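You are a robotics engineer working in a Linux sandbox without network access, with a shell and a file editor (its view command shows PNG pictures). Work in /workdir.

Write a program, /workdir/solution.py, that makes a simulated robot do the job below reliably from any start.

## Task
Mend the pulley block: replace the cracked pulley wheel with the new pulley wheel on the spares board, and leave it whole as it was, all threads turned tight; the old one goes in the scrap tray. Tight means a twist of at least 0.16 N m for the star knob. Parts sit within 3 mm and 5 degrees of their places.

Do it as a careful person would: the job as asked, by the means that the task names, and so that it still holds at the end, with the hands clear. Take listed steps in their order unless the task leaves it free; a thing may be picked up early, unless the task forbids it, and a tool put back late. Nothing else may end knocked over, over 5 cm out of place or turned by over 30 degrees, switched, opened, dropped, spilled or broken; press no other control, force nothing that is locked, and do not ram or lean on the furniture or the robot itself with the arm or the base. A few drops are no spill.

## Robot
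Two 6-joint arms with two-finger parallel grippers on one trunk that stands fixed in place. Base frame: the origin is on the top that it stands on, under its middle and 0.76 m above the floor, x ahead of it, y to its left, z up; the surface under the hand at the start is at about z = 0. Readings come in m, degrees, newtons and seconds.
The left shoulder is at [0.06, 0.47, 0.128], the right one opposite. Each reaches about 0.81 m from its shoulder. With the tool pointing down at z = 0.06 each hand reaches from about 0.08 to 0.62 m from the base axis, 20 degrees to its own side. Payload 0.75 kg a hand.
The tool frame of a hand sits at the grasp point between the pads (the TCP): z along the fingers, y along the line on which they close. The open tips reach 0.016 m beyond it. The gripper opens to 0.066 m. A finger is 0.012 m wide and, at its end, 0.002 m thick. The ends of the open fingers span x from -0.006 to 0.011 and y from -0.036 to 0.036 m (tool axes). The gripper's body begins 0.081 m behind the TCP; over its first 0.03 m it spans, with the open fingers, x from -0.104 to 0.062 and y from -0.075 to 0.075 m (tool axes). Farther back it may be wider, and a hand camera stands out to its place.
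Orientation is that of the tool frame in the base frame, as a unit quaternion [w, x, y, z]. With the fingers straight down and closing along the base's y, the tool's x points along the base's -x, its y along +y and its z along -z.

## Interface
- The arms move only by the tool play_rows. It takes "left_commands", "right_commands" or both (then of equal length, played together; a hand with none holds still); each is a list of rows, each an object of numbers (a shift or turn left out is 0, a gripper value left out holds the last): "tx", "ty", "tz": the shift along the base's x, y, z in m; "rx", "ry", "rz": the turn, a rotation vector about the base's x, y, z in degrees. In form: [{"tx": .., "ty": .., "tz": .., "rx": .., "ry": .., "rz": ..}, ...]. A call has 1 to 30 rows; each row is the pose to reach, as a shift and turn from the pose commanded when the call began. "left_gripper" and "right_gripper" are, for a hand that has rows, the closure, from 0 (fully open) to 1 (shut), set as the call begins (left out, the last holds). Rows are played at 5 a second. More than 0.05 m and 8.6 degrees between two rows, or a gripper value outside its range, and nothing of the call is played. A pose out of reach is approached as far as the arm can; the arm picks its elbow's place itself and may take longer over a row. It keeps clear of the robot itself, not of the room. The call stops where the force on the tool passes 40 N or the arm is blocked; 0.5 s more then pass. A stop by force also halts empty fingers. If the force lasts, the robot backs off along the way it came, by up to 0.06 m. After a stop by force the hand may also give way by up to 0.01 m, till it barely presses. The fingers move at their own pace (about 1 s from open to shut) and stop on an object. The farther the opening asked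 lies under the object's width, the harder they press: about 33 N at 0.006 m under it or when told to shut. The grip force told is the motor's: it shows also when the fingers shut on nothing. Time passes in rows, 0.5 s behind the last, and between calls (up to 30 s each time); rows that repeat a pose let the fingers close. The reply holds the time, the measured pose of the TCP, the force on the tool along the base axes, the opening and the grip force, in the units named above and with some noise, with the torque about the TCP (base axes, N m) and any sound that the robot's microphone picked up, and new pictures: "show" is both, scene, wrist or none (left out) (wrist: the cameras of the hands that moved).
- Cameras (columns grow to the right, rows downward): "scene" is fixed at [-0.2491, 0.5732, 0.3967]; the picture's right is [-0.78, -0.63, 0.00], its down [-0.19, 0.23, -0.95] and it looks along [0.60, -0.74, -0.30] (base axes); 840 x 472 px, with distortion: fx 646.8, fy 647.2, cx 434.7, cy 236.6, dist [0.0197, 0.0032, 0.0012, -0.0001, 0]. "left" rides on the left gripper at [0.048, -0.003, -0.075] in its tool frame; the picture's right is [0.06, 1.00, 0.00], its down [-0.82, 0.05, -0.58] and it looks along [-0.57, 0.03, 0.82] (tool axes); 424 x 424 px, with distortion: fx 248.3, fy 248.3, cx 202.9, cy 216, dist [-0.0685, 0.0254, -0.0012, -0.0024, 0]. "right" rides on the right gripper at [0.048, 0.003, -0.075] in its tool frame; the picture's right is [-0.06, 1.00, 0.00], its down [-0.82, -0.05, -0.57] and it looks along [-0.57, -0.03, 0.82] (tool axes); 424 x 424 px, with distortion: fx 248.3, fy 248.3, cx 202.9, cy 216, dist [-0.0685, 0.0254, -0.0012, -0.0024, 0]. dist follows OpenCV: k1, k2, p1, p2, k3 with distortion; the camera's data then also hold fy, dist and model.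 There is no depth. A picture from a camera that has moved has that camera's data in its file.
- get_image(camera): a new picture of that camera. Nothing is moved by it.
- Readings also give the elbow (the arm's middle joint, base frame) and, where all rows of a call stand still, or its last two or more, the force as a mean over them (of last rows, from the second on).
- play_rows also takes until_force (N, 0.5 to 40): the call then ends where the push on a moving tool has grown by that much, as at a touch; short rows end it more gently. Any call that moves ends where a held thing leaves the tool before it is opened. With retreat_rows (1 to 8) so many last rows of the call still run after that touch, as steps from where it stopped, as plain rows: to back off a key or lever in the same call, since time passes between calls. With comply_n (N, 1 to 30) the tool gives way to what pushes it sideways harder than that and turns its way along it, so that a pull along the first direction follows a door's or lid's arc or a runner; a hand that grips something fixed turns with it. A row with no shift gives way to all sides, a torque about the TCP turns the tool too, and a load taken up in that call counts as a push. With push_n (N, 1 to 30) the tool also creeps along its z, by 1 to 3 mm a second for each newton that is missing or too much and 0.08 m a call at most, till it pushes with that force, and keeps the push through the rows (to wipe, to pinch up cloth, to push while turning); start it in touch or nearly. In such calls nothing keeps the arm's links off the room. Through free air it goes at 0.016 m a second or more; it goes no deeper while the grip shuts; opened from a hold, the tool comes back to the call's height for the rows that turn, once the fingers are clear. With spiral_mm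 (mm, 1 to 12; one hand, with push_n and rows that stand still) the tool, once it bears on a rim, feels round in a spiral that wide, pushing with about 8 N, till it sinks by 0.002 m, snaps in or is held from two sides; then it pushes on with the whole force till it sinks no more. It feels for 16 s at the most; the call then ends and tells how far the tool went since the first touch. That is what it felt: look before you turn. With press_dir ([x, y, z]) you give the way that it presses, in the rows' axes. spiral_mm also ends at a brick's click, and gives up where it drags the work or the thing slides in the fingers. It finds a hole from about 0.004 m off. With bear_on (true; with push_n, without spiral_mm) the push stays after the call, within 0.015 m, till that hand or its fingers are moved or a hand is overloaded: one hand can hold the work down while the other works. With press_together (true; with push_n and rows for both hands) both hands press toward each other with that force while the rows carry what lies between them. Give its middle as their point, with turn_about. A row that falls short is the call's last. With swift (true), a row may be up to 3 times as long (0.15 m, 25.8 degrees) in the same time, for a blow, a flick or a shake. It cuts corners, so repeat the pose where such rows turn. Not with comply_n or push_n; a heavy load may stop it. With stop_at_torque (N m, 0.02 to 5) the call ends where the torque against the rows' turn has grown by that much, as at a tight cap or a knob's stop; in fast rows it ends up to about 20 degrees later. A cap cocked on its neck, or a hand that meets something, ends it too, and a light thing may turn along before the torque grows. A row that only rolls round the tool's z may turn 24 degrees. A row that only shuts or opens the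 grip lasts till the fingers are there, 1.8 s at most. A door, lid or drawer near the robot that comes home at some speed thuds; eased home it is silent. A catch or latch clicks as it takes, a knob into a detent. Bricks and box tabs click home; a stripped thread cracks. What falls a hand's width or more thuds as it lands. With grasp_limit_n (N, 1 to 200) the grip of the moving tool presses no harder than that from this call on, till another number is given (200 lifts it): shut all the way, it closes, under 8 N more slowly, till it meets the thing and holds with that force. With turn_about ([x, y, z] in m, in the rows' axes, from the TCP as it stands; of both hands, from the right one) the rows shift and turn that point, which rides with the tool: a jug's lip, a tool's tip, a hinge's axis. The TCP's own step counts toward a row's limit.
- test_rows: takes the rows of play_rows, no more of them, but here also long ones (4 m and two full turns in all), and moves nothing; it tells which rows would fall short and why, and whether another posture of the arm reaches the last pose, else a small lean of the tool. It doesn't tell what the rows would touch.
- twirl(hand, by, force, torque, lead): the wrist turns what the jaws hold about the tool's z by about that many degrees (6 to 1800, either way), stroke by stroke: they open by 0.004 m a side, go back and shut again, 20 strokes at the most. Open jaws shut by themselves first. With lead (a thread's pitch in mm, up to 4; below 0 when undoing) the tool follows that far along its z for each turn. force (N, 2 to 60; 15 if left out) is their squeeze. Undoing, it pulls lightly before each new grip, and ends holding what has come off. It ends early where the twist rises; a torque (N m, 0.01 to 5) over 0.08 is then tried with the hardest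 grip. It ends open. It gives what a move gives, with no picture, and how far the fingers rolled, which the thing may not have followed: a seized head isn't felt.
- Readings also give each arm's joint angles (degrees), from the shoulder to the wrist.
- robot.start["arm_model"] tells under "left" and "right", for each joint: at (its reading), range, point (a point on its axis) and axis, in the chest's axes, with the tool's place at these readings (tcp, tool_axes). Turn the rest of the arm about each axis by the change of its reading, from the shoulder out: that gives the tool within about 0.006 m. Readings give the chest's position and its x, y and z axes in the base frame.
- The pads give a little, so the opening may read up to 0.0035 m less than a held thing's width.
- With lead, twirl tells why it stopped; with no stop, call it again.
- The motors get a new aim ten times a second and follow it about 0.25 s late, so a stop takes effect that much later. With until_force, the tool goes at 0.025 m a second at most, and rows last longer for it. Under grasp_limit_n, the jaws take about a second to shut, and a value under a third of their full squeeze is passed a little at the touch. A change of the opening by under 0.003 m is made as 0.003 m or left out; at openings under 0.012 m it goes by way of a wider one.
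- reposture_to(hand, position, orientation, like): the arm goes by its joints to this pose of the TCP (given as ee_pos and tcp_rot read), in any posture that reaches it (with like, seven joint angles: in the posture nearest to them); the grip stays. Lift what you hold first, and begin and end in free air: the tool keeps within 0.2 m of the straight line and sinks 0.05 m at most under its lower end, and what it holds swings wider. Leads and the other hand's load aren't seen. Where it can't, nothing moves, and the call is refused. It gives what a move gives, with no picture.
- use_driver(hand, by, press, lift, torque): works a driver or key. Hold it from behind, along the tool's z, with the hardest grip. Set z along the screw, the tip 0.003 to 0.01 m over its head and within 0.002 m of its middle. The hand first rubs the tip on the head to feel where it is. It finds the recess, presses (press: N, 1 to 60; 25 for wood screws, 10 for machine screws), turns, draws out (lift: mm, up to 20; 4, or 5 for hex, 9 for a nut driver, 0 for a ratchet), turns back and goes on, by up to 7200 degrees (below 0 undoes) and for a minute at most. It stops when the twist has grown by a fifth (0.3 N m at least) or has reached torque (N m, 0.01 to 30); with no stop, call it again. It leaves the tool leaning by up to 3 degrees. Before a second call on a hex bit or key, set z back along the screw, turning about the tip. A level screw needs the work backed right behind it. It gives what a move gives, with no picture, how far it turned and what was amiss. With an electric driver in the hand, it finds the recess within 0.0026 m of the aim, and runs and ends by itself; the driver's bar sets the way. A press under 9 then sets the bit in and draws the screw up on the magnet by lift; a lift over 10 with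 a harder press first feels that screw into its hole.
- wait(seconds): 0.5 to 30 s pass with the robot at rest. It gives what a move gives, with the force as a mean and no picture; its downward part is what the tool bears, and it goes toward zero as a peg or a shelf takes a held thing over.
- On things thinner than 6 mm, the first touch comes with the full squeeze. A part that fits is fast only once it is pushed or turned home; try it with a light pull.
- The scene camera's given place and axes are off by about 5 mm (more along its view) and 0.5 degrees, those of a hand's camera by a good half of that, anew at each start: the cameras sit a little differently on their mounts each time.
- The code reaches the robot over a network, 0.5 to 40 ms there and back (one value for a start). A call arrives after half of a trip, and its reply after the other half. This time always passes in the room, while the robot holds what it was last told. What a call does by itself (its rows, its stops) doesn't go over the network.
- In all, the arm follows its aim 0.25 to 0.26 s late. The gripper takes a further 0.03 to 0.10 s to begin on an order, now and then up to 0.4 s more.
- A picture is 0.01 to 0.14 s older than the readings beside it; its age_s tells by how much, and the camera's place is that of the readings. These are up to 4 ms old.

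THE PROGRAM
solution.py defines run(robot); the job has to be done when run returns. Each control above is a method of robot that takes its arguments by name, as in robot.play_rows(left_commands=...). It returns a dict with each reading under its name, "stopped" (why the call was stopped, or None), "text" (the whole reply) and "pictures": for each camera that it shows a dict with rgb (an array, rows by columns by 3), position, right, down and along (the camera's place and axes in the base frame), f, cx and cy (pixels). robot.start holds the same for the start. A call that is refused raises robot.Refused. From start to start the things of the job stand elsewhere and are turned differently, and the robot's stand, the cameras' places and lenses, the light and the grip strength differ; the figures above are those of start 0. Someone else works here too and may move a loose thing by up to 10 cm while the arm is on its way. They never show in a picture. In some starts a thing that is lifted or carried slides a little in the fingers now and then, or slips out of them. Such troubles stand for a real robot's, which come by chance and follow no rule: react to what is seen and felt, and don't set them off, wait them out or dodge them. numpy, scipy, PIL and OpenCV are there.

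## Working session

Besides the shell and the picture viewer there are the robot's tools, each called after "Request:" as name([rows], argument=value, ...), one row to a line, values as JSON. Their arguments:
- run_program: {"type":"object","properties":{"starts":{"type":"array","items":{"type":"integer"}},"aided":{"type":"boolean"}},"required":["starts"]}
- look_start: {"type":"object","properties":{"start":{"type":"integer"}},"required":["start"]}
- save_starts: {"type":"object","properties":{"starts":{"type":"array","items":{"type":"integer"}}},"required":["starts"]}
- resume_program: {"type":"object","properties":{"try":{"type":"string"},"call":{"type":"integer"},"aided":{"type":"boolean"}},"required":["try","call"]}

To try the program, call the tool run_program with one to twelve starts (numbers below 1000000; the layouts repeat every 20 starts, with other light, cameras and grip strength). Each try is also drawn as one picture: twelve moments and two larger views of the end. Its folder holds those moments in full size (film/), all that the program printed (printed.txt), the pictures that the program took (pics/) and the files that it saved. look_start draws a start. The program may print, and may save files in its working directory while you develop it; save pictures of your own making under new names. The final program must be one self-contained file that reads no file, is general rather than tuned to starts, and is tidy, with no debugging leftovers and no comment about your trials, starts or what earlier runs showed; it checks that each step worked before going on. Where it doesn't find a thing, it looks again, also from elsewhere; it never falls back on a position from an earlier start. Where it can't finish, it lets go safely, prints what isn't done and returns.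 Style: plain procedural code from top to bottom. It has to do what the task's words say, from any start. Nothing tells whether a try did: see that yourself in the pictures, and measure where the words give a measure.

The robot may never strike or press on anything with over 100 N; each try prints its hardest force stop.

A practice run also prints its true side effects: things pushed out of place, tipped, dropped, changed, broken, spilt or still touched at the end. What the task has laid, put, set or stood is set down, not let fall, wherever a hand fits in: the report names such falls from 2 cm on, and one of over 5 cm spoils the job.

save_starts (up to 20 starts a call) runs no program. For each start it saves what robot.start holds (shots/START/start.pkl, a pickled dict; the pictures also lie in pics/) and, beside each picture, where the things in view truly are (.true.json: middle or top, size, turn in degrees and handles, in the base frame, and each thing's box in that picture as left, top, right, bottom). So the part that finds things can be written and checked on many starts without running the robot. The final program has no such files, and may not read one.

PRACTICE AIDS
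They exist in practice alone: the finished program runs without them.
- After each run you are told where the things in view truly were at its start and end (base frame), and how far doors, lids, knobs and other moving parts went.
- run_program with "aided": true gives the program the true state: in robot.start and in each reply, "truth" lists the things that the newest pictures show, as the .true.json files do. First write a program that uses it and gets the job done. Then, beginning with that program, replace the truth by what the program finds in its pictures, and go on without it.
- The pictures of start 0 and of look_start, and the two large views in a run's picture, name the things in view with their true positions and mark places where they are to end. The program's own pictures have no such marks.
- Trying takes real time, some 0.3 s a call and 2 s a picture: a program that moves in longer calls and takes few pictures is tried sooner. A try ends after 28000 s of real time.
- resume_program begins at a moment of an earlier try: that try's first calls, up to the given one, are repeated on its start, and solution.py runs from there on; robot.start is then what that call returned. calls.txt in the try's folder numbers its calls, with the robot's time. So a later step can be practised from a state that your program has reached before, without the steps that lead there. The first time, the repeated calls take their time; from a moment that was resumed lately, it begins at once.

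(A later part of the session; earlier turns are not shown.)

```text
truly, at the start (base frame, m): pulley bracket middle [0.328, -0.144, 0.038], turned -88.0 degrees; pulley wheel middle [0.326, -0.094, 0.031], turned -88.0 degrees; nylon washer middle [0.326, -0.094, 0.062], turned -88.0 degrees; pulley wheel middle [0.275, -0.431, 0.019], turned 159.0 degrees; nylon washer middle [0.33, -0.194, 0.062], turned -88.0 degrees; cover plate middle [0.328, -0.144, 0.054], turned -88.0 degrees; star knob middle [0.326, -0.094, 0.079], turned -88.0 degrees; star knob middle [0.33, -0.194, 0.079], turned -88.0 degrees; cracked pulley wheel middle [0.33, -0.194, 0.031], turned -88.0 degrees; scrap top [0.232, 0.089, 0.004], turned -73.0 degrees; scrap tray middle [0.232, 0.089, 0.016], turned -73.0 degrees; pulley block leaflet middle [0.543, -0.173, 0.133], turned -99.0 degrees; spares board middle [0.283, -0.379, 0.011], turned -106.0 degrees; table box left latch middle [0.287, -0.527, 0.119], turned to 148.0 degrees (shut 0.0, open 150.0); tee shirt middle [0.486, 0.36, 0.022], its own corners (two of the hem, then the upper outer ends) [[0.741, 0.246, 0.003], [0.741, 0.408, 0.009], [0.396, 0.455, 0.035], [0.385, 0.253, 0.046]], the middle of its top edge [0.265, 0.364, 0.008], 34% lying open
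truly, at the end (base frame, m): pulley bracket middle [0.321, -0.144, 0.038], turned -86.0 degrees; pulley wheel middle [0.317, -0.095, 0.031], turned -86.0 degrees; nylon washer middle [0.317, -0.095, 0.062], turned -85.0 degrees; pulley wheel middle [0.325, -0.194, 0.031], turned -178.0 degrees; nylon washer middle [0.325, -0.194, 0.062], turned -86.0 degrees; cover plate middle [0.321, -0.145, 0.054], turned -86.0 degrees; star knob middle [0.317, -0.095, 0.079], turned 140.0 degrees; star knob middle [0.325, -0.194, 0.079], turned -166.0 degrees; cracked pulley wheel middle [0.227, 0.074, 0.014], turned -107.0 degrees; scrap top [0.232, 0.089, 0.004], turned -73.0 degrees; spares board middle [0.282, -0.379, 0.011], turned -106.0 degrees; table box left latch middle [0.287, -0.527, 0.119], turned to 148.0 degrees (shut 0.0, open 150.0); pulley block leaflet middle [0.543, -0.173, 0.133], turned -99.0 degrees; tee shirt middle [0.486, 0.36, 0.022], its own corners (two of the hem, then the upper outer ends) [[0.741, 0.246, 0.003], [0.741, 0.408, 0.009], [0.396, 0.455, 0.035], [0.385, 0.253, 0.046]], the middle of its top edge [0.265, 0.364, 0.008], 34% lying open; shorts middle [0.489, 0.559, 0.01], its own corners (two of the hem, then the upper outer ends) [[0.227, 0.656, 0.002], [0.277, 0.425, 0.002], [0.742, 0.488, 0.014], [0.687, 0.686, 0.002]], the middle of its top edge [0.722, 0.569, 0.006], 49% lying open; sports vest middle [0.47, 0.657, 0.037], its own corners (two of the hem, then the upper outer ends) [[0.264, 0.697, 0.002], [0.693, 0.634, 0.009], [0.564, 0.665, 0.041], [0.338, 0.698, 0.04]], the middle of its top edge [0.446, 0.671, 0.072], 30% lying open
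truly, parts that move: table box left latch turns from 0 (shut) to 150 (open) degrees: 148 at the start, 148 to 148 on the way, 148 at the end
                                                                                                                                                                                                                                                                                                                                                                                                                                                                                                                                                                                                                                                                                                                                                                                                                                                                                                                                                                                                                                                                                                                                                                                                                                                                                                                                                                                                                                                                                                                                                                                                                                                                                                                                                                                                                                                                                                                                                                                                                                                                                                                                                                                                                                                                                                                                                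                                                                                                                                      
done The pulley block is mended, and the cracked wheel lies in the scrap tray.
calls 695 real 934 sim 1486.7

start 118: the program ran to its end; ended at 1501 s after 683 calls; force stops 0; side effects: none; picture: runs/032_start118/film.png
truly, at the start (base frame, m): pulley bracket middle [0.259, -0.304, 0.038], turned -118.0 degrees; pulley wheel middle [0.283, -0.26, 0.031], turned -118.0 degrees; nylon washer middle [0.283, -0.26, 0.062], turned -118.0 degrees; pulley wheel middle [0.311, -0.596, 0.019], turned -154.0 degrees; nylon washer middle [0.236, -0.349, 0.062], turned -118.0 degrees; cover plate middle [0.259, -0.304, 0.054], turned -118.0 degrees; star knob middle [0.283, -0.26, 0.079], turned -118.0 degrees; star knob middle [0.236, -0.349, 0.079], turned -118.0 degrees; cracked pulley wheel middle [0.236, -0.349, 0.031], turned -118.0 degrees; scrap top [0.269, -0.03, 0.004], turned -93.0 degrees; sports vest middle [0.47, 0.507, 0.037], its own corners (two of the hem, then the upper outer ends) [[0.264, 0.547, 0.002], [0.693, 0.484, 0.009], [0.563, 0.515, 0.041], [0.338, 0.548, 0.04]], the middle of its top edge [0.446, 0.521, 0.072], 30% lying open; table box left latch middle [0.287, -0.677, 0.119], turned to 148.0 degrees (shut 0.0, open 150.0); shorts middle [0.489, 0.409, 0.01], its own corners (two of the hem, then the upper outer ends) [[0.227, 0.506, 0.002], [0.277, 0.275, 0.002], [0.742, 0.338, 0.014], [0.687, 0.536, 0.002]], the middle of its top edge [0.722, 0.42, 0.006], 49% lying open; spares board middle [0.253, -0.547, 0.011], turned -87.0 degrees; pulley block leaflet middle [0.525, -0.298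, 0.133], turned -99.0 degrees; tee shirt middle [0.486, 0.21, 0.022], its own corners (two of the hem, then the upper outer ends) [[0.741, 0.096, 0.003], [0.74, 0.259, 0.009], [0.396, 0.305, 0.035], [0.385, 0.103, 0.046]], the middle of its top edge [0.265, 0.214, 0.008], 34% lying open
truly, at the end (base frame, m): pulley bracket middle [0.247, -0.31, 0.038], turned -119.0 degrees; pulley wheel middle [0.271, -0.266, 0.031], turned -119.0 degrees; nylon washer middle [0.271, -0.266, 0.062], turned -119.0 degrees; pulley wheel middle [0.223, -0.353, 0.031], turned 166.0 degrees; nylon washer middle [0.222, -0.353, 0.062], turned -119.0 degrees; cover plate middle [0.246, -0.309, 0.054], turned -119.0 degrees; star knob middle [0.271, -0.266, 0.079], turned 120.0 degrees; star knob middle [0.222, -0.353, 0.079], turned 118.0 degrees; cracked pulley wheel middle [0.262, -0.043, 0.014], turned -115.0 degrees; scrap top [0.269, -0.03, 0.004], turned -93.0 degrees; sports vest middle [0.47, 0.507, 0.037], its own corners (two of the hem, then the upper outer ends) [[0.264, 0.547, 0.002], [0.693, 0.484, 0.009], [0.563, 0.515, 0.041], [0.338, 0.548, 0.04]], the middle of its top edge [0.446, 0.521, 0.072], 30% lying open; pulley block leaflet middle [0.525, -0.298, 0.133], turned -99.0 degrees; shorts middle [0.489, 0.409, 0.01], its own corners (two of the hem, then the upper outer ends) [[0.227, 0.506, 0.002], [0.277, 0.275, 0.002], [0.742, 0.338, 0.014], [0.687, 0.536, 0.002]], the middle of its top edge [0.722, 0.42, 0.006], 49% lying open; scrap tray middle [0.269, -0.03, 0.016], turned -93.0 degrees; tee shirt middle [0.486, 0.21, 0.022], its own corners (two of the hem, then the upper outer ends) [[0.741, 0.096, 0.003], [0.74, 0.259, 0.009], [0.396, 0.305, 0.035],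 [0.385, 0.103, 0.046]], the middle of its top edge [0.265, 0.214, 0.008], 34% lying open; spares board middle [0.253, -0.547, 0.011], turned -87.0 degrees
truly, parts that move: table box left latch turns from 0 (shut) to 150 (open) degrees: 148 at the start, 148 to 148 on the way, 148 at the end; table box carry handle turns from 0 (shut) to 92 (open) degrees: -0 at the start, -0 to -0 on the way, -0 at the end
                                                                                                                                                                                                                                                                                                                                                                                                                                                                                                                                                                                                                                                                                                                                                                                                                                                                                                                                                                                                                                                                                                                                                                                                                                                                                                                                                                                                                                                                                                                                                                                                                                                                                                                                                                                                                                                                                                                                                                                                                                                              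                                                                                                                                                                                                                                                                                                                                                                                                                        
done The pulley block is mended, and the cracked wheel lies in the scrap tray.
calls 683 real 931 sim 1501.2

start 119: the program ran to its end; ended at 658 s after 316 calls; force stops 0; side effects: none; picture: runs/032_start119/film.png
truly, at the start (base frame, m): pulley bracket middle [0.212, -0.085, 0.038], turned -65.0 degrees; pulley wheel middle [0.191, -0.039, 0.031], turned -65.0 degrees; nylon washer middle [0.191, -0.039, 0.062], turned -65.0 degrees; pulley wheel middle [0.218, -0.368, 0.019], turned 178.0 degrees; nylon washer middle [0.233, -0.13, 0.062], turned -65.0 degrees; cover plate middle [0.212, -0.085, 0.054], turned -65.0 degrees; star knob middle [0.191, -0.039, 0.079], turned -65.0 degrees; star knob middle [0.233, -0.13, 0.079], turned -65.0 degrees; cracked pulley wheel middle [0.233, -0.13, 0.031], turned -65.0 degrees; scrap top [0.201, 0.149, 0.004], turned -99.0 degrees; pulley block leaflet middle [0.481, -0.068, 0.133], turned -80.0 degrees; scrap tray middle [0.201, 0.149, 0.016], turned -99.0 degrees; spares board middle [0.253, -0.409, 0.011], turned -84.0 degrees; tee shirt middle [0.486, 0.36, 0.022], its own corners (two of the hem, then the upper outer ends) [[0.741, 0.246, 0.003], [0.741, 0.408, 0.009], [0.396, 0.455, 0.035], [0.385, 0.253, 0.046]], the middle of its top edge [0.265, 0.364, 0.008], 34% lying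 open; table box left latch middle [0.287, -0.527, 0.119], turned to 148.0 degrees (shut 0.0, open 150.0)
truly, at the end (base frame, m): pulley bracket middle [0.208, -0.087, 0.038], turned -66.0 degrees; brass spacer middle [0.188, -0.042, 0.046], turned -66.0 degrees; pulley wheel middle [0.188, -0.042, 0.031], turned -66.0 degrees; brass spacer middle [0.27, -0.252, 0.005], turned -66.0 degrees; pulley wheel middle [0.218, -0.368, 0.019], turned 178.0 degrees; nylon washer middle [0.21, -0.25, 0.004], turned -65.0 degrees; cover plate middle [0.13, -0.149, 0.004], turned -65.0 degrees; star knob middle [0.304, -0.071, 0.013], turned 24.0 degrees; star knob middle [0.274, -0.001, 0.013], turned 85.0 degrees; cracked pulley wheel middle [0.229, -0.133, 0.031], turned -66.0 degrees; scrap top [0.201, 0.149, 0.004], turned -99.0 degrees; spares board middle [0.253, -0.409, 0.011], turned -84.0 degrees; pulley block leaflet middle [0.481, -0.068, 0.133], turned -80.0 degrees; table box left latch middle [0.287, -0.527, 0.119], turned to 148.0 degrees (shut 0.0, open 150.0); tee shirt middle [0.486, 0.36, 0.022], its own corners (two of the hem, then the upper outer ends) [[0.741, 0.246, 0.003], [0.741, 0.408, 0.009], [0.396, 0.455, 0.035], [0.385, 0.253, 0.046]], the middle of its top edge [0.265, 0.364, 0.008], 34% lying open; shorts middle [0.489, 0.559, 0.01], its own corners (two of the hem, then the upper outer ends) [[0.227, 0.656, 0.002], [0.277, 0.425, 0.002], [0.742, 0.488, 0.014], [0.687, 0.686, 0.002]], the middle of its top edge [0.722, 0.569, 0.006], 49% lying open
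truly, parts that move: table box left latch turns from 0 (shut) to 150 (open) degrees: 148 at the start, 148 to 148 on the way, 148 at the end; table box right latch turns from 0 (shut) to 150 (open) degrees: 148 at the start, 148 to 148 on the way, 148 at the end; table box carry handle turns from 0 (shut) to 92 (open) degrees: -0 at the start, -0 to -0 on the way, -0 at the end
                                                                                                                                                                                                                                                                                                                                                                                                                                                                                                                                                                                                                                                                                                                                                                                                                                                                                                                                                                                                                                                                                                                                                                                                                                                                                                                                                                                                                                                                                                                                                                                                                                                                                                                                                                                                                                                                                                                                                                                                                                                                                                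                                                                                                                                                                                                                                                                                                          
done Stopped: the spacer was not found. Not done: take off the spacer, throw out the cracked wheel, put on the new wheel, put on the spacer, put on the cov
calls 316 real 426 sim 658.1

start 120: the program ran to its end; ended at 1439 s after 683 calls; force stops 0; side effects: none; picture: runs/032_start120/film.png
truly, at the start (base frame, m): pulley bracket middle [0.221, -0.063, 0.038], turned -81.0 degrees; pulley wheel middle [0.212, -0.014, 0.031], turned -81.0 degrees; nylon washer middle [0.212, -0.014, 0.062], turned -81.0 degrees; pulley wheel middle [0.275, -0.379, 0.019], turned -87.0 degrees; nylon washer middle [0.229, -0.113, 0.062], turned -81.0 degrees; cover plate middle [0.221, -0.063, 0.054], turned -81.0 degrees; star knob middle [0.212, -0.014, 0.079], turned -81.0 degrees; star knob middle [0.229, -0.113, 0.079], turned -81.0 degrees; cracked pulley wheel middle [0.229, -0.113, 0.031], turned -81.0 degrees; scrap top [0.291, 0.169, 0.004], turned -89.0 degrees; scrap tray middle [0.291, 0.169, 0.016], turned -89.0 degrees; table box left latch middle [0.337, -0.477, 0.119], turned to 148.0 degrees (shut 0.0, open 150.0); spares board middle [0.297, -0.343, 0.011], turned -96.0 degrees; pulley block leaflet middle [0.564, -0.145, 0.133], turned -96.0 degrees; tee shirt middle [0.536, 0.41, 0.022], its own corners (two of the hem, then the upper outer ends) [[0.791, 0.296, 0.003], [0.791, 0.458, 0.009], [0.446, 0.505, 0.035], [0.435, 0.303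, 0.046]], the middle of its top edge [0.315, 0.414, 0.008], 34% lying open
truly, at the end (base frame, m): pulley bracket middle [0.211, -0.072, 0.038], turned -82.0 degrees; pulley wheel middle [0.204, -0.022, 0.031], turned -82.0 degrees; nylon washer middle [0.203, -0.022, 0.062], turned -82.0 degrees; pulley wheel middle [0.218, -0.121, 0.031], turned -89.0 degrees; nylon washer middle [0.219, -0.121, 0.062], turned -81.0 degrees; cover plate middle [0.21, -0.071, 0.054], turned -81.0 degrees; star knob middle [0.204, -0.022, 0.079], turned 147.0 degrees; star knob middle [0.219, -0.121, 0.079], turned 139.0 degrees; cracked pulley wheel middle [0.285, 0.155, 0.014], turned -109.0 degrees; scrap top [0.291, 0.169, 0.004], turned -89.0 degrees; spares board middle [0.297, -0.343, 0.011], turned -96.0 degrees; table box left latch middle [0.337, -0.477, 0.119], turned to 148.0 degrees (shut 0.0, open 150.0); pulley block leaflet middle [0.564, -0.145, 0.133], turned -96.0 degrees; tee shirt middle [0.536, 0.41, 0.022], its own corners (two of the hem, then the upper outer ends) [[0.791, 0.296, 0.003], [0.791, 0.458, 0.009], [0.446, 0.505, 0.035], [0.435, 0.303, 0.046]], the middle of its top edge [0.315, 0.414, 0.008], 34% lying open; scrap tray middle [0.291, 0.169, 0.016], turned -89.0 degrees; shorts middle [0.539, 0.609, 0.01], its own corners (two of the hem, then the upper outer ends) [[0.277, 0.706, 0.002], [0.327, 0.475, 0.002], [0.792, 0.538, 0.014], [0.737, 0.736, 0.002]], the middle of its top edge [0.772, 0.619, 0.006], 49% lying open
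truly, parts that move: table box left latch turns from 0 (shut) to 150 (open) degrees: 148 at the start, 148 to 148 on the way, 148 at the end
                                                                                                                                                                                                                                                                                                                                                                                                                                                                                                                                                                                                                                                                                                                                                                                                                                                                                                                                                                                                                                                                                                                                                                                                                                                                                                                                                                                                                                                                                                                                                                                                                                                                                                                                                                                                                                                                                                                                                                                                                                                                                                                                                                                                                                                                                                                                                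                                                                                                                                      
done The pulley block is mended, and the cracked wheel lies in the scrap tray.
calls 683 real 887 sim 1439.1

start 121: the program ran to its end; ended at 1350 s after 630 calls; force stops 0; side effects: none; picture: runs/032_start121/film.png
truly, at the start (base frame, m): pulley bracket middle [0.23, -0.156, 0.038], turned -111.0 degrees; brass spacer middle [0.248, -0.109, 0.046], turned -111.0 degrees; pulley wheel middle [0.248, -0.109, 0.031], turned -111.0 degrees; nylon washer middle [0.248, -0.109, 0.062], turned -111.0 degrees; brass spacer middle [0.212, -0.203, 0.046], turned -111.0 degrees; pulley wheel middle [0.268, -0.458, 0.019], turned -143.0 degrees; nylon washer middle [0.212, -0.203, 0.062], turned -111.0 degrees; cover plate middle [0.23, -0.156, 0.054], turned -111.0 degrees; star knob middle [0.248, -0.109, 0.079], turned -111.0 degrees; star knob middle [0.212, -0.203, 0.079], turned -111.0 degrees; cracked pulley wheel middle [0.212, -0.203, 0.031], turned -111.0 degrees; scrap top [0.265, 0.069, 0.004], turned -100.0 degrees; table box left latch middle [0.337, -0.577, 0.119], turned to 148.0 degrees (shut 0.0, open 150.0); scrap tray middle [0.265, 0.069, 0.016], turned -100.0 degrees; spares board middle [0.309, -0.442, 0.011], turned -89.0 degrees; pulley block leaflet middle [0.501, -0.302, 0.133], turned -92.0 degrees
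truly, at the end (base frame, m): pulley bracket middle [0.224, -0.163, 0.038], turned -112.0 degrees; brass spacer middle [0.243, -0.117, 0.046], turned -112.0 degrees; pulley wheel middle [0.243, -0.117, 0.031], turned -112.0 degrees; nylon washer middle [0.243, -0.116, 0.062], turned -113.0 degrees; brass spacer middle [0.206, -0.209, 0.046], turned -112.0 degrees; pulley wheel middle [0.206, -0.209, 0.031], turned -173.0 degrees; nylon washer middle [0.206, -0.209, 0.062], turned -112.0 degrees; cover plate middle [0.224, -0.163, 0.054], turned -112.0 degrees; star knob middle [0.243, -0.117, 0.079], turned 146.0 degrees; star knob middle [0.206, -0.21, 0.079], turned 146.0 degrees; cracked pulley wheel middle [0.259, 0.055, 0.014], turned -110.0 degrees; scrap top [0.265, 0.069, 0.004], turned -100.0 degrees; pulley block leaflet middle [0.501, -0.302, 0.133], turned -92.0 degrees; spares board middle [0.309, -0.442, 0.011], turned -89.0 degrees; table box left latch middle [0.337, -0.577, 0.119], turned to 148.0 degrees (shut 0.0, open 150.0); shorts middle [0.539, 0.509, 0.01], its own corners (two of the hem, then the upper outer ends) [[0.277, 0.606, 0.002], [0.327, 0.375, 0.002], [0.792, 0.438, 0.014], [0.737, 0.636, 0.002]], the middle of its top edge [0.772, 0.519, 0.006], 49% lying open
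truly, parts that move: table box left latch turns from 0 (shut) to 150 (open) degrees: 148 at the start, 148 to 148 on the way, 148 at the end
                                                                                                                                                                                                                                                                                                                                                                                                                                                                                                                                                                                                                                                                                                                                                                                                                                                                                                                                                                                                                                                                                                                                                                                                                                                                                                                                                                                                                                                                                                                                                                                                                                                                                                                                                                                                                                                                                                                                                                                                                                                                                                                                                                                                                                                                                                                                                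                                                                                                                                      
done The pulley block is mended, and the cracked wheel lies in the scrap tray.
calls 630 real 847 sim 1349.9

start 122: the program ran to its end; ended at 1392 s after 655 calls; force stops 0; side effects: none; picture: runs/032_start122/film.png
truly, at the start (base frame, m): pulley bracket middle [0.19, -0.08, 0.038], turned -93.0 degrees; pulley wheel middle [0.193, -0.03, 0.031], turned -93.0 degrees; nylon washer middle [0.193, -0.03, 0.062], turned -93.0 degrees; pulley wheel middle [0.3, -0.331, 0.018], turned 107.0 degrees; nylon washer middle [0.188, -0.129, 0.062], turned -93.0 degrees; cover plate middle [0.19, -0.08, 0.054], turned -93.0 degrees; star knob middle [0.193, -0.03, 0.079], turned -93.0 degrees; star knob middle [0.188, -0.129, 0.079], turned -93.0 degrees; cracked pulley wheel middle [0.188, -0.129, 0.031], turned -93.0 degrees; scrap top [0.2, 0.132, 0.004], turned -101.0 degrees; pulley block leaflet middle [0.506, -0.012, 0.133], turned -110.0 degrees; scrap tray middle [0.2, 0.132, 0.016], turned -101.0 degrees; spares board middle [0.319, -0.392, 0.011], turned -75.0 degrees; tee shirt middle [0.486, 0.36, 0.022], its own corners (two of the hem, then the upper outer ends) [[0.741, 0.246, 0.003], [0.74, 0.409, 0.009], [0.396, 0.455, 0.035], [0.385, 0.253, 0.046]], the middle of its top edge [0.265, 0.364, 0.008], 34% lying open
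truly, at the end (base frame, m): pulley bracket middle [0.186, -0.089, 0.038], turned -93.0 degrees; pulley wheel middle [0.188, -0.039, 0.031], turned -93.0 degrees; nylon washer middle [0.188, -0.038, 0.062], turned -94.0 degrees; pulley wheel middle [0.183, -0.138, 0.031], turned 80.0 degrees; nylon washer middle [0.183, -0.138, 0.062], turned -93.0 degrees; cover plate middle [0.185, -0.088, 0.054], turned -92.0 degrees; star knob middle [0.188, -0.039, 0.079], turned 147.0 degrees; star knob middle [0.183, -0.139, 0.079], turned 151.0 degrees; cracked pulley wheel middle [0.196, 0.118, 0.014], turned -104.0 degrees; scrap top [0.2, 0.132, 0.004], turned -101.0 degrees; spares board middle [0.319, -0.392, 0.011], turned -75.0 degrees; tee shirt middle [0.486, 0.36, 0.022], its own corners (two of the hem, then the upper outer ends) [[0.741, 0.246, 0.003], [0.74, 0.409, 0.009], [0.396, 0.455, 0.035], [0.385, 0.253, 0.046]], the middle of its top edge [0.265, 0.364, 0.008], 34% lying open; pulley block leaflet middle [0.506, -0.012, 0.133], turned -110.0 degrees; shorts middle [0.489, 0.559, 0.01], its own corners (two of the hem, then the upper outer ends) [[0.227, 0.656, 0.002], [0.277, 0.425, 0.002], [0.742, 0.488, 0.014], [0.687, 0.686, 0.002]], the middle of its top edge [0.722, 0.57, 0.006], 49% lying open; sports vest middle [0.47, 0.657, 0.037], its own corners (two of the hem, then the upper outer ends) [[0.264, 0.697, 0.002], [0.693, 0.634, 0.009], [0.563, 0.665, 0.041], [0.338, 0.698, 0.04]], the middle of its top edge [0.446, 0.671, 0.072], 30% lying open; scrap tray middle [0.2, 0.132, 0.016], turned -101.0 degrees
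                                                                                                                                                                                                                                                                                                                                                                                                                                                                                                                                                                                                                                                                                                                                                                                                                                                                                                                                                                                                                                                                                                                                                                                                                                                                                                                                                                                                                                                                                                                                                                                                                                                                                                                                                                                                                                                                                                                                                                                                                                                                                                                                                                                                                                                                                                                                                                                                                                                                                      
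done The pulley block is mended, and the cracked wheel lies in the scrap tray.
calls 655 real 863 sim 1392.0

start 123: the program ran to its end; ended at 1708 s after 775 calls; force stops 0; side effects: none; picture: runs/032_start123/film.png
truly, at the start (base frame, m): pulley bracket middle [0.181, -0.086, 0.038], turned -59.0 degrees; brass spacer middle [0.155, -0.043, 0.046], turned -59.0 degrees; pulley wheel middle [0.155, -0.043, 0.031], turned -59.0 degrees; nylon washer middle [0.155, -0.043, 0.062], turned -59.0 degrees; brass spacer middle [0.207, -0.128, 0.046], turned -59.0 degrees; pulley wheel middle [0.226, -0.424, 0.016], turned 87.0 degrees; nylon washer middle [0.207, -0.128, 0.062], turned -59.0 degrees; cover plate middle [0.181, -0.086, 0.054], turned -59.0 degrees; star knob middle [0.155, -0.043, 0.079], turned -59.0 degrees; star knob middle [0.207, -0.128, 0.079], turned -59.0 degrees; cracked pulley wheel middle [0.207, -0.129, 0.031], turned -59.0 degrees; scrap top [0.197, 0.151, 0.004], turned -61.0 degrees; pulley block leaflet middle [0.509, -0.088, 0.133], turned -97.0 degrees; scrap tray middle [0.197, 0.151, 0.016], turned -61.0 degrees; table box left latch middle [0.287, -0.527, 0.119], turned to 148.0 degrees (shut 0.0, open 150.0); spares board middle [0.3, -0.429, 0.011], turned -109.0 degrees
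truly, at the end (base frame, m): pulley bracket middle [0.172, -0.096, 0.038], turned -60.0 degrees; brass spacer middle [0.148, -0.053, 0.046], turned -61.0 degrees; pulley wheel middle [0.148, -0.053, 0.031], turned -61.0 degrees; nylon washer middle [0.148, -0.053, 0.062], turned -59.0 degrees; brass spacer middle [0.197, -0.14, 0.046], turned -60.0 degrees; pulley wheel middle [0.197, -0.139, 0.031], turned 138.0 degrees; nylon washer middle [0.197, -0.139, 0.062], turned -60.0 degrees; cover plate middle [0.173, -0.095, 0.054], turned -60.0 degrees; star knob middle [0.148, -0.053, 0.079], turned 159.0 degrees; star knob middle [0.197, -0.14, 0.079], turned -150.0 degrees; cracked pulley wheel middle [0.192, 0.137, 0.014], turned -102.0 degrees; scrap top [0.197, 0.152, 0.004], turned -61.0 degrees; spares board middle [0.3, -0.429, 0.011], turned -109.0 degrees; table box left latch middle [0.287, -0.527, 0.119], turned to 148.0 degrees (shut 0.0, open 150.0); pulley block leaflet middle [0.509, -0.088, 0.133], turned -97.0 degrees; tee shirt middle [0.486, 0.36, 0.022], its own corners (two of the hem, then the upper outer ends) [[0.741, 0.246, 0.003], [0.741, 0.408, 0.009], [0.396, 0.455, 0.035], [0.385, 0.253, 0.046]], the middle of its top edge [0.265, 0.364, 0.008], 34% lying open
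truly, parts that move: table box left latch turns from 0 (shut) to 150 (open) degrees: 148 at the start, 148 to 148 on the way, 148 at the end
                                                                                                                                                                                                                                                                                                                                                                                                                                                                                                                                                                                                                                                                                                                                                                                                                                                                                                                                                                                                                                                                                                                                                                                                                                                                                                                                                                                                                                                                                                                                                                                                                                                                                                                                                                                                                                                                                                                                                                                                                                                                                                                                                                                                                                                                                                                                                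                                                                                                                                     
done The pulley block is mended, and the cracked wheel lies in the scrap tray.
calls 775 real 1056 sim 1707.5

start 124: the program ran to its end; ended at 1380 s after 636 calls; force stops 0; side effects: none; picture: runs/032_start124/film.png
truly, at the start (base frame, m): pulley bracket middle [0.388, -0.184, 0.038], turned -103.0 degrees; pulley wheel middle [0.399, -0.135, 0.031], turned -103.0 degrees; nylon washer middle [0.399, -0.135, 0.062], turned -103.0 degrees; pulley wheel middle [0.375, -0.456, 0.019], turned 115.0 degrees; nylon washer middle [0.376, -0.233, 0.062], turned -103.0 degrees; cover plate middle [0.388, -0.184, 0.054], turned -103.0 degrees; star knob middle [0.399, -0.135, 0.079], turned -103.0 degrees; star knob middle [0.376, -0.233, 0.079], turned -103.0 degrees; cracked pulley wheel middle [0.376, -0.233, 0.031], turned -103.0 degrees; scrap top [0.275, 0.108, 0.004], turned -90.0 degrees; scrap tray middle [0.275, 0.108, 0.016], turned -90.0 degrees; table box left latch middle [0.337, -0.527, 0.119], turned to 148.0 degrees (shut 0.0, open 150.0); pulley block leaflet middle [0.59, -0.085, 0.133], turned -85.0 degrees; spares board middle [0.351, -0.415, 0.011], turned -99.0 degrees
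truly, at the end (base frame, m): pulley bracket middle [0.379, -0.184, 0.038], turned -103.0 degrees; pulley wheel middle [0.39, -0.136, 0.031], turned -103.0 degrees; nylon washer middle [0.39, -0.136, 0.062], turned -103.0 degrees; pulley wheel middle [0.368, -0.233, 0.031], turned 107.0 degrees; nylon washer middle [0.368, -0.233, 0.062], turned -104.0 degrees; cover plate middle [0.379, -0.184, 0.054], turned 77.0 degrees; star knob middle [0.39, -0.136, 0.079], turned 128.0 degrees; star knob middle [0.368, -0.233, 0.079], turned 116.0 degrees; cracked pulley wheel middle [0.269, 0.094, 0.014], turned -111.0 degrees; scrap top [0.275, 0.108, 0.004], turned -90.0 degrees; spares board middle [0.351, -0.415, 0.011], turned -99.0 degrees; table box left latch middle [0.337, -0.527, 0.119], turned to 148.0 degrees (shut 0.0, open 150.0); pulley block leaflet middle [0.59, -0.085, 0.133], turned -85.0 degrees; tee shirt middle [0.536, 0.36, 0.022], its own corners (two of the hem, then the upper outer ends) [[0.791, 0.246, 0.003], [0.791, 0.408, 0.009], [0.446, 0.455, 0.035], [0.435, 0.253, 0.046]], the middle of its top edge [0.315, 0.364, 0.008], 34% lying open; shorts middle [0.539, 0.559, 0.01], its own corners (two of the hem, then the upper outer ends) [[0.277, 0.656, 0.002], [0.327, 0.425, 0.002], [0.792, 0.488, 0.014], [0.737, 0.686, 0.002]], the middle of its top edge [0.772, 0.569, 0.006], 49% lying open; sports vest middle [0.52, 0.657, 0.037], its own corners (two of the hem, then the upper outer ends) [[0.314, 0.697, 0.002], [0.743, 0.634, 0.009], [0.614, 0.665, 0.041], [0.388, 0.698, 0.04]], the middle of its top edge [0.496, 0.671, 0.072], 30% lying open
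truly, parts that move: table box left latch turns from 0 (shut) to 150 (open) degrees: 148 at the start, 148 to 148 on the way, 148 at the end; table box carry handle turns from 0 (shut) to 92 (open) degrees: -0 at the start, -0 to -0 on the way, -0 at the end
                                                                                                                                                                                                                                                                                                                                                                                                                                                                                                                                                                                                                                                                                                                                                                                                                                                                                                                                                                                                                                                                                                                                                                                                                                                                                                                                                                                                                                                                                                                                                                                                                                                                                                                                                                                                                                                                                                                                                                                                                                                                                                                                                                                                                          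                                                                                                                                                                                                                                                            
done The pulley block is mended, and the cracked wheel lies in the scrap tray.
calls 636 real 855 sim 1379.8

start 125: the program ran to its end; ended at 1347 s after 632 calls; force stops 0; side effects: none; picture: runs/032_start125/film.png
truly, at the start (base frame, m): pulley bracket middle [0.311, -0.174, 0.038], turned -104.0 degrees; pulley wheel middle [0.323, -0.125, 0.031], turned -104.0 degrees; nylon washer middle [0.323, -0.125, 0.062], turned -104.0 degrees; pulley wheel middle [0.375, -0.471, 0.019], turned 84.0 degrees; nylon washer middle [0.299, -0.222, 0.062], turned -104.0 degrees; cover plate middle [0.311, -0.174, 0.054], turned -104.0 degrees; star knob middle [0.323, -0.125, 0.079], turned -104.0 degrees; star knob middle [0.299, -0.222, 0.079], turned -104.0 degrees; cracked pulley wheel middle [0.299, -0.222, 0.031], turned -104.0 degrees; spares board middle [0.312, -0.437, 0.011], turned -83.0 degrees; shorts middle [0.539, 0.509, 0.01], its own corners (two of the hem, then the upper outer ends) [[0.277, 0.606, 0.002], [0.327, 0.375, 0.002], [0.792, 0.438, 0.014], [0.737, 0.636, 0.002]], the middle of its top edge [0.772, 0.519, 0.006], 49% lying open; sports vest middle [0.52, 0.607, 0.037], its own corners (two of the hem, then the upper outer ends) [[0.314, 0.647, 0.002], [0.743, 0.584, 0.009], [0.614, 0.615, 0.041], [0.388, 0.648, 0.04]], the middle of its top edge [0.496, 0.621, 0.072], 30% lying open; table box left latch middle [0.337, -0.577, 0.119], turned to 148.0 degrees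 (shut 0.0, open 150.0); tee shirt middle [0.536, 0.31, 0.022], its own corners (two of the hem, then the upper outer ends) [[0.791, 0.196, 0.003], [0.791, 0.358, 0.009], [0.446, 0.405, 0.035], [0.435, 0.203, 0.046]], the middle of its top edge [0.315, 0.314, 0.008], 34% lying open; pulley block leaflet middle [0.565, -0.067, 0.133], turned -94.0 degrees
truly, at the end (base frame, m): pulley bracket middle [0.304, -0.177, 0.038], turned -104.0 degrees; pulley wheel middle [0.316, -0.128, 0.031], turned -104.0 degrees; nylon washer middle [0.316, -0.128, 0.062], turned -104.0 degrees; pulley wheel middle [0.292, -0.224, 0.031], turned 58.0 degrees; nylon washer middle [0.292, -0.225, 0.062], turned -104.0 degrees; cover plate middle [0.304, -0.176, 0.054], turned -104.0 degrees; star knob middle [0.316, -0.128, 0.079], turned 126.0 degrees; star knob middle [0.292, -0.225, 0.079], turned 126.0 degrees; cracked pulley wheel middle [0.278, 0.068, 0.014], turned -113.0 degrees; shorts middle [0.539, 0.509, 0.01], its own corners (two of the hem, then the upper outer ends) [[0.277, 0.606, 0.002], [0.327, 0.375, 0.002], [0.792, 0.438, 0.014], [0.737, 0.636, 0.002]], the middle of its top edge [0.772, 0.519, 0.006], 49% lying open; sports vest middle [0.52, 0.607, 0.037], its own corners (two of the hem, then the upper outer ends) [[0.314, 0.647, 0.002], [0.743, 0.584, 0.009], [0.614, 0.615, 0.041], [0.388, 0.648, 0.04]], the middle of its top edge [0.496, 0.621, 0.072], 30% lying open; spares board middle [0.312, -0.437, 0.011], turned -83.0 degrees; tee shirt middle [0.536, 0.31, 0.022], its own corners (two of the hem, then the upper outer ends) [[0.791, 0.196, 0.003], [0.791, 0.358, 0.009], [0.446, 0.405, 0.035], [0.435, 0.203, 0.046]], the middle of its top edge [0.315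, 0.314, 0.008], 34% lying open; pulley block leaflet middle [0.565, -0.067, 0.133], turned -94.0 degrees; table box left latch middle [0.337, -0.577, 0.119], turned to 148.0 degrees (shut 0.0, open 150.0); scrap tray middle [0.284, 0.083, 0.016], turned -88.0 degrees
truly, parts that move: table box left latch turns from 0 (shut) to 150 (open) degrees: 148 at the start, 148 to 148 on the way, 148 at the end
                                                                                                                                                                                                                                                                                                                                                                                                                                                                                                                                                                                                                                                                                                                                                                                                                                                                                                                                                                                                                                                                                                                                                                                                                                                                                                                                                                                                                                                                                                                                                                                                                                                                                                                                                                                                                                                                                                                                                                                                                                                                   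                                                                                                                                                                                                                                                                                                                                                                                                                   
done The pulley block is mended, and the cracked wheel lies in the scrap tray.
calls 632 real 859 sim 1346.8

start 126: the program ran to its end; ended at 1433 s after 670 calls; force stops 0; side effects: none; picture: runs/032_start126/film.png
truly, at the start (base frame, m): pulley bracket middle [0.273, -0.113, 0.038], turned -93.0 degrees; brass spacer middle [0.276, -0.063, 0.046], turned -93.0 degrees; pulley wheel middle [0.276, -0.063, 0.031], turned -93.0 degrees; nylon washer middle [0.276, -0.063, 0.062], turned -93.0 degrees; brass spacer middle [0.27, -0.163, 0.046], turned -93.0 degrees; pulley wheel middle [0.202, -0.331, 0.018], turned 160.0 degrees; nylon washer middle [0.27, -0.163, 0.062], turned -93.0 degrees; cover plate middle [0.273, -0.113, 0.054], turned -93.0 degrees; star knob middle [0.276, -0.063, 0.079], turned -93.0 degrees; star knob middle [0.27, -0.163, 0.079], turned -93.0 degrees; cracked pulley wheel middle [0.27, -0.163, 0.031], turned -93.0 degrees; scrap top [0.196, 0.154, 0.004], turned -83.0 degrees; pulley block leaflet middle [0.508, -0.008, 0.133], turned -107.0 degrees; scrap tray middle [0.196, 0.154, 0.016], turned -83.0 degrees; spares board middle [0.268, -0.385, 0.011], turned -85.0 degrees; tee shirt middle [0.486, 0.36, 0.022], its own corners (two of the hem, then the upper outer ends) [[0.741, 0.246, 0.003],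 [0.74, 0.409, 0.009], [0.396, 0.455, 0.035], [0.385, 0.253, 0.046]], the middle of its top edge [0.265, 0.364, 0.008], 34% lying open
truly, at the end (base frame, m): pulley bracket middle [0.266, -0.117, 0.038], turned -92.0 degrees; brass spacer middle [0.268, -0.067, 0.046], turned -93.0 degrees; pulley wheel middle [0.268, -0.067, 0.031], turned -92.0 degrees; nylon washer middle [0.268, -0.067, 0.062], turned -93.0 degrees; brass spacer middle [0.264, -0.167, 0.046], turned -94.0 degrees; pulley wheel middle [0.264, -0.167, 0.031], turned 176.0 degrees; nylon washer middle [0.264, -0.167, 0.062], turned -93.0 degrees; cover plate middle [0.265, -0.117, 0.054], turned -92.0 degrees; star knob middle [0.268, -0.067, 0.079], turned 146.0 degrees; star knob middle [0.264, -0.167, 0.079], turned 129.0 degrees; cracked pulley wheel middle [0.191, 0.139, 0.014], turned -103.0 degrees; scrap top [0.195, 0.155, 0.004], turned -83.0 degrees; spares board middle [0.268, -0.385, 0.011], turned -85.0 degrees; tee shirt middle [0.486, 0.36, 0.022], its own corners (two of the hem, then the upper outer ends) [[0.741, 0.246, 0.003], [0.74, 0.409, 0.009], [0.396, 0.455, 0.035], [0.385, 0.253, 0.046]], the middle of its top edge [0.265, 0.364, 0.008], 34% lying open; shorts middle [0.489, 0.559, 0.01], its own corners (two of the hem, then the upper outer ends) [[0.227, 0.656, 0.002], [0.277, 0.425, 0.002], [0.742, 0.488, 0.014], [0.687, 0.686, 0.002]], the middle of its top edge [0.722, 0.57, 0.006], 49% lying open; pulley block leaflet middle [0.508, -0.008, 0.133], turned -107.0 degrees
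                                                                                                                                                                                                                                                                                                                                                                                                                                                                                                                                                                                                                                                                                                                                                                                                                                                                                                                                                                                                                                                                                                                                                                                                                                                                                                                                                                                                                                                                                                                                                                                                                                                                                                                                                                                                                                                                                                                                                                                                                                                                                                                                                                                                                                                                                                                                                                                                                                                                                      
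done The pulley block is mended, and the cracked wheel lies in the scrap tray.
calls 670 real 940 sim 1432.7
```

```bash
cd /workdir; grep -v '^ *$' runs/032_start119/printed.txt | awk '$1>=270' | cut -c1-200 | tail -60
```

```text
   271 creep(0.01833, 0.002) -> 0.0002921 hand [-172.    10.9   18.6] h0 z[-0.5 -0.1] q7 -70 gap 18.2 F[0.7, 1.1, 5.6] M[-0.14, 0.21, -0.02]
   272 grip(0.0272) -> None hand [-172.2   11.3   18.2] h0 z[-0.5 -0.1] q7 -70 gap 27.5 F[-0.4, -0.4, 3.4] M[0.0, 0.01, 0.02]
   273 creep(0.03122, 0.004) -> -0.0008696 hand [-171.2    9.6   32.1] h0 z[-0.1 -0.2] q7 -70 gap 27.5 F[-0.6, 0.5, -7.6] M[0.13, -0.18, -0.02]
  273 > locate(spacer)
   275 find(spacer, pic, <[ 275.4 -250.3    0. ] y114 t0.0>, 0.02, 12) -> None 
   275 > search(spacer, [ 0.28 -0.25  0.  ])
    277 find(spacer, pic, <[ 275.4 -250.3    0. ] y0 t0.0>, 0.2, 180, 0.0024, 0.4, [..], [..]) -> None 
    279 find(spacer, pic, <[ 275.4 -250.3    0. ] y0 t0.0>, 0.2, 180, 0.0024, 0.4, [..], [..]) -> <[ 272.8 -251.6   10. ] y0 t0.0> 49 0.94 true-est [-2.8 -0.4 -9.5] yaw -66.0 tilt 0
    281 find(spacer, pic, <[ 272.8 -251.6   10. ] y0 t0.0>, 0.02, 12) -> None 
    283 find(spacer, pic, <[ 275.4 -250.3    0. ] y0 t0.0>, 0.2, 180, 0.0024, 0.4, [..], [..]) -> <[ 276.7 -251.1   10. ] y-0 t0.0> 43 0.83 true-est [-6.7 -0.9 -9.5] yaw -66.0 tilt 0
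    285 find(spacer, pic, <[ 276.7 -251.1   10. ] y-0 t0.0>, 0.02, 12) -> None 
    287 find(spacer, pic, <[ 300. -300.    0.] y0 t0.0>, 0.2, 180, 0.0024, 0.4, [..], [..]) -> None 
    289 find(spacer, pic, <[ 300. -150.    0.] y0 t0.0>, 0.2, 180, 0.0024, 0.4, [..], [..]) -> None 
    291 find(spacer, pic, <[ 140. -300.    0.] y0 t0.0>, 0.2, 180, 0.0024, 0.4, [..], [..]) -> <[ 272.2 -254.7   10. ] y0 t0.0> 40 0.77 true-est [-2.2  2.7 -9.5] yaw -66.0 tilt 0
    293 find(spacer, pic, <[ 272.2 -254.7   10. ] y0 t0.0>, 0.02, 12) -> None 
    295 find(spacer, pic, <[ 140. -150.    0.] y0 t0.0>, 0.2, 180, 0.0024, 0.4, [..], [..]) -> <[ 270.8 -250.1   10. ] y0 t0.0> 52 1.00 true-est [-0.8 -1.9 -9.5] yaw -66.0 tilt 0
    297 find(spacer, pic, <[ 270.8 -250.1   10. ] y0 t0.0>, 0.02, 12) -> None 
    299 find(spacer, pic, <[ 300. -450.    0.] y0 t0.0>, 0.2, 180, 0.0024, 0.4, [..], [..]) -> <[ 275.1 -248.7    0. ] y0 t0.0> 36 0.69 true-est [-5.1 -3.3  0.5] yaw -66.0 tilt 0
    301 find(spacer, pic, <[ 275.1 -248.7    0. ] y0 t0.0>, 0.02, 12) -> None 
    303 find(spacer, pic, <[300.   0.   0.] y0 t0.0>, 0.2, 180, 0.0024, 0.4, [..], [..]) -> <[139.4 108.8  10. ] y0 t0.0> 24 0.46 true-est [  48.6 -150.8   31.5] yaw -66.0 tilt 0
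    305 find(spacer, pic, <[139.4 108.8   4. ] y0 t0.0>, 0.02, 12) -> None 22 0.42
    308 find(spacer, pic, <[ 300. -600.    0.] y0 t0.0>, 0.2, 180, 0.0024, 0.4, [..], [..]) -> None 
    311 find(spacer, pic, <[300. 120.   0.] y0 t0.0>, 0.2, 180, 0.0024, 0.4, [..], [..]) -> <[158.4 220.7  10. ] y-0 t0.0> 30 0.58
    313 find(spacer, pic, <[158.4 220.7  10. ] y-0 t0.0>, 0.02, 12) -> None 23 0.44
Stopped: the spacer was not found. Not done: take off the spacer, throw out the cracked wheel, put on the new wheel, put on the spacer, put on the cover plate, put on the washer, put on the washer, sc
 314 grip(0.0552) -> None hand [208.4 -14.4 145. ] h-32 z[ 16.2 -10.5] q7 -3 gap 55.4 F[-0.9, -4.0, 0.5] M[0.2, -0.06, 0.0]
315 release() -> None 74.9 75.2
done Stopped: the spacer was not found. Not done: take off the spacer, throw out the cracked wheel, put on the new wheel, put on the spacer, put on the cov
calls 316 real 426 sim 658.1
```

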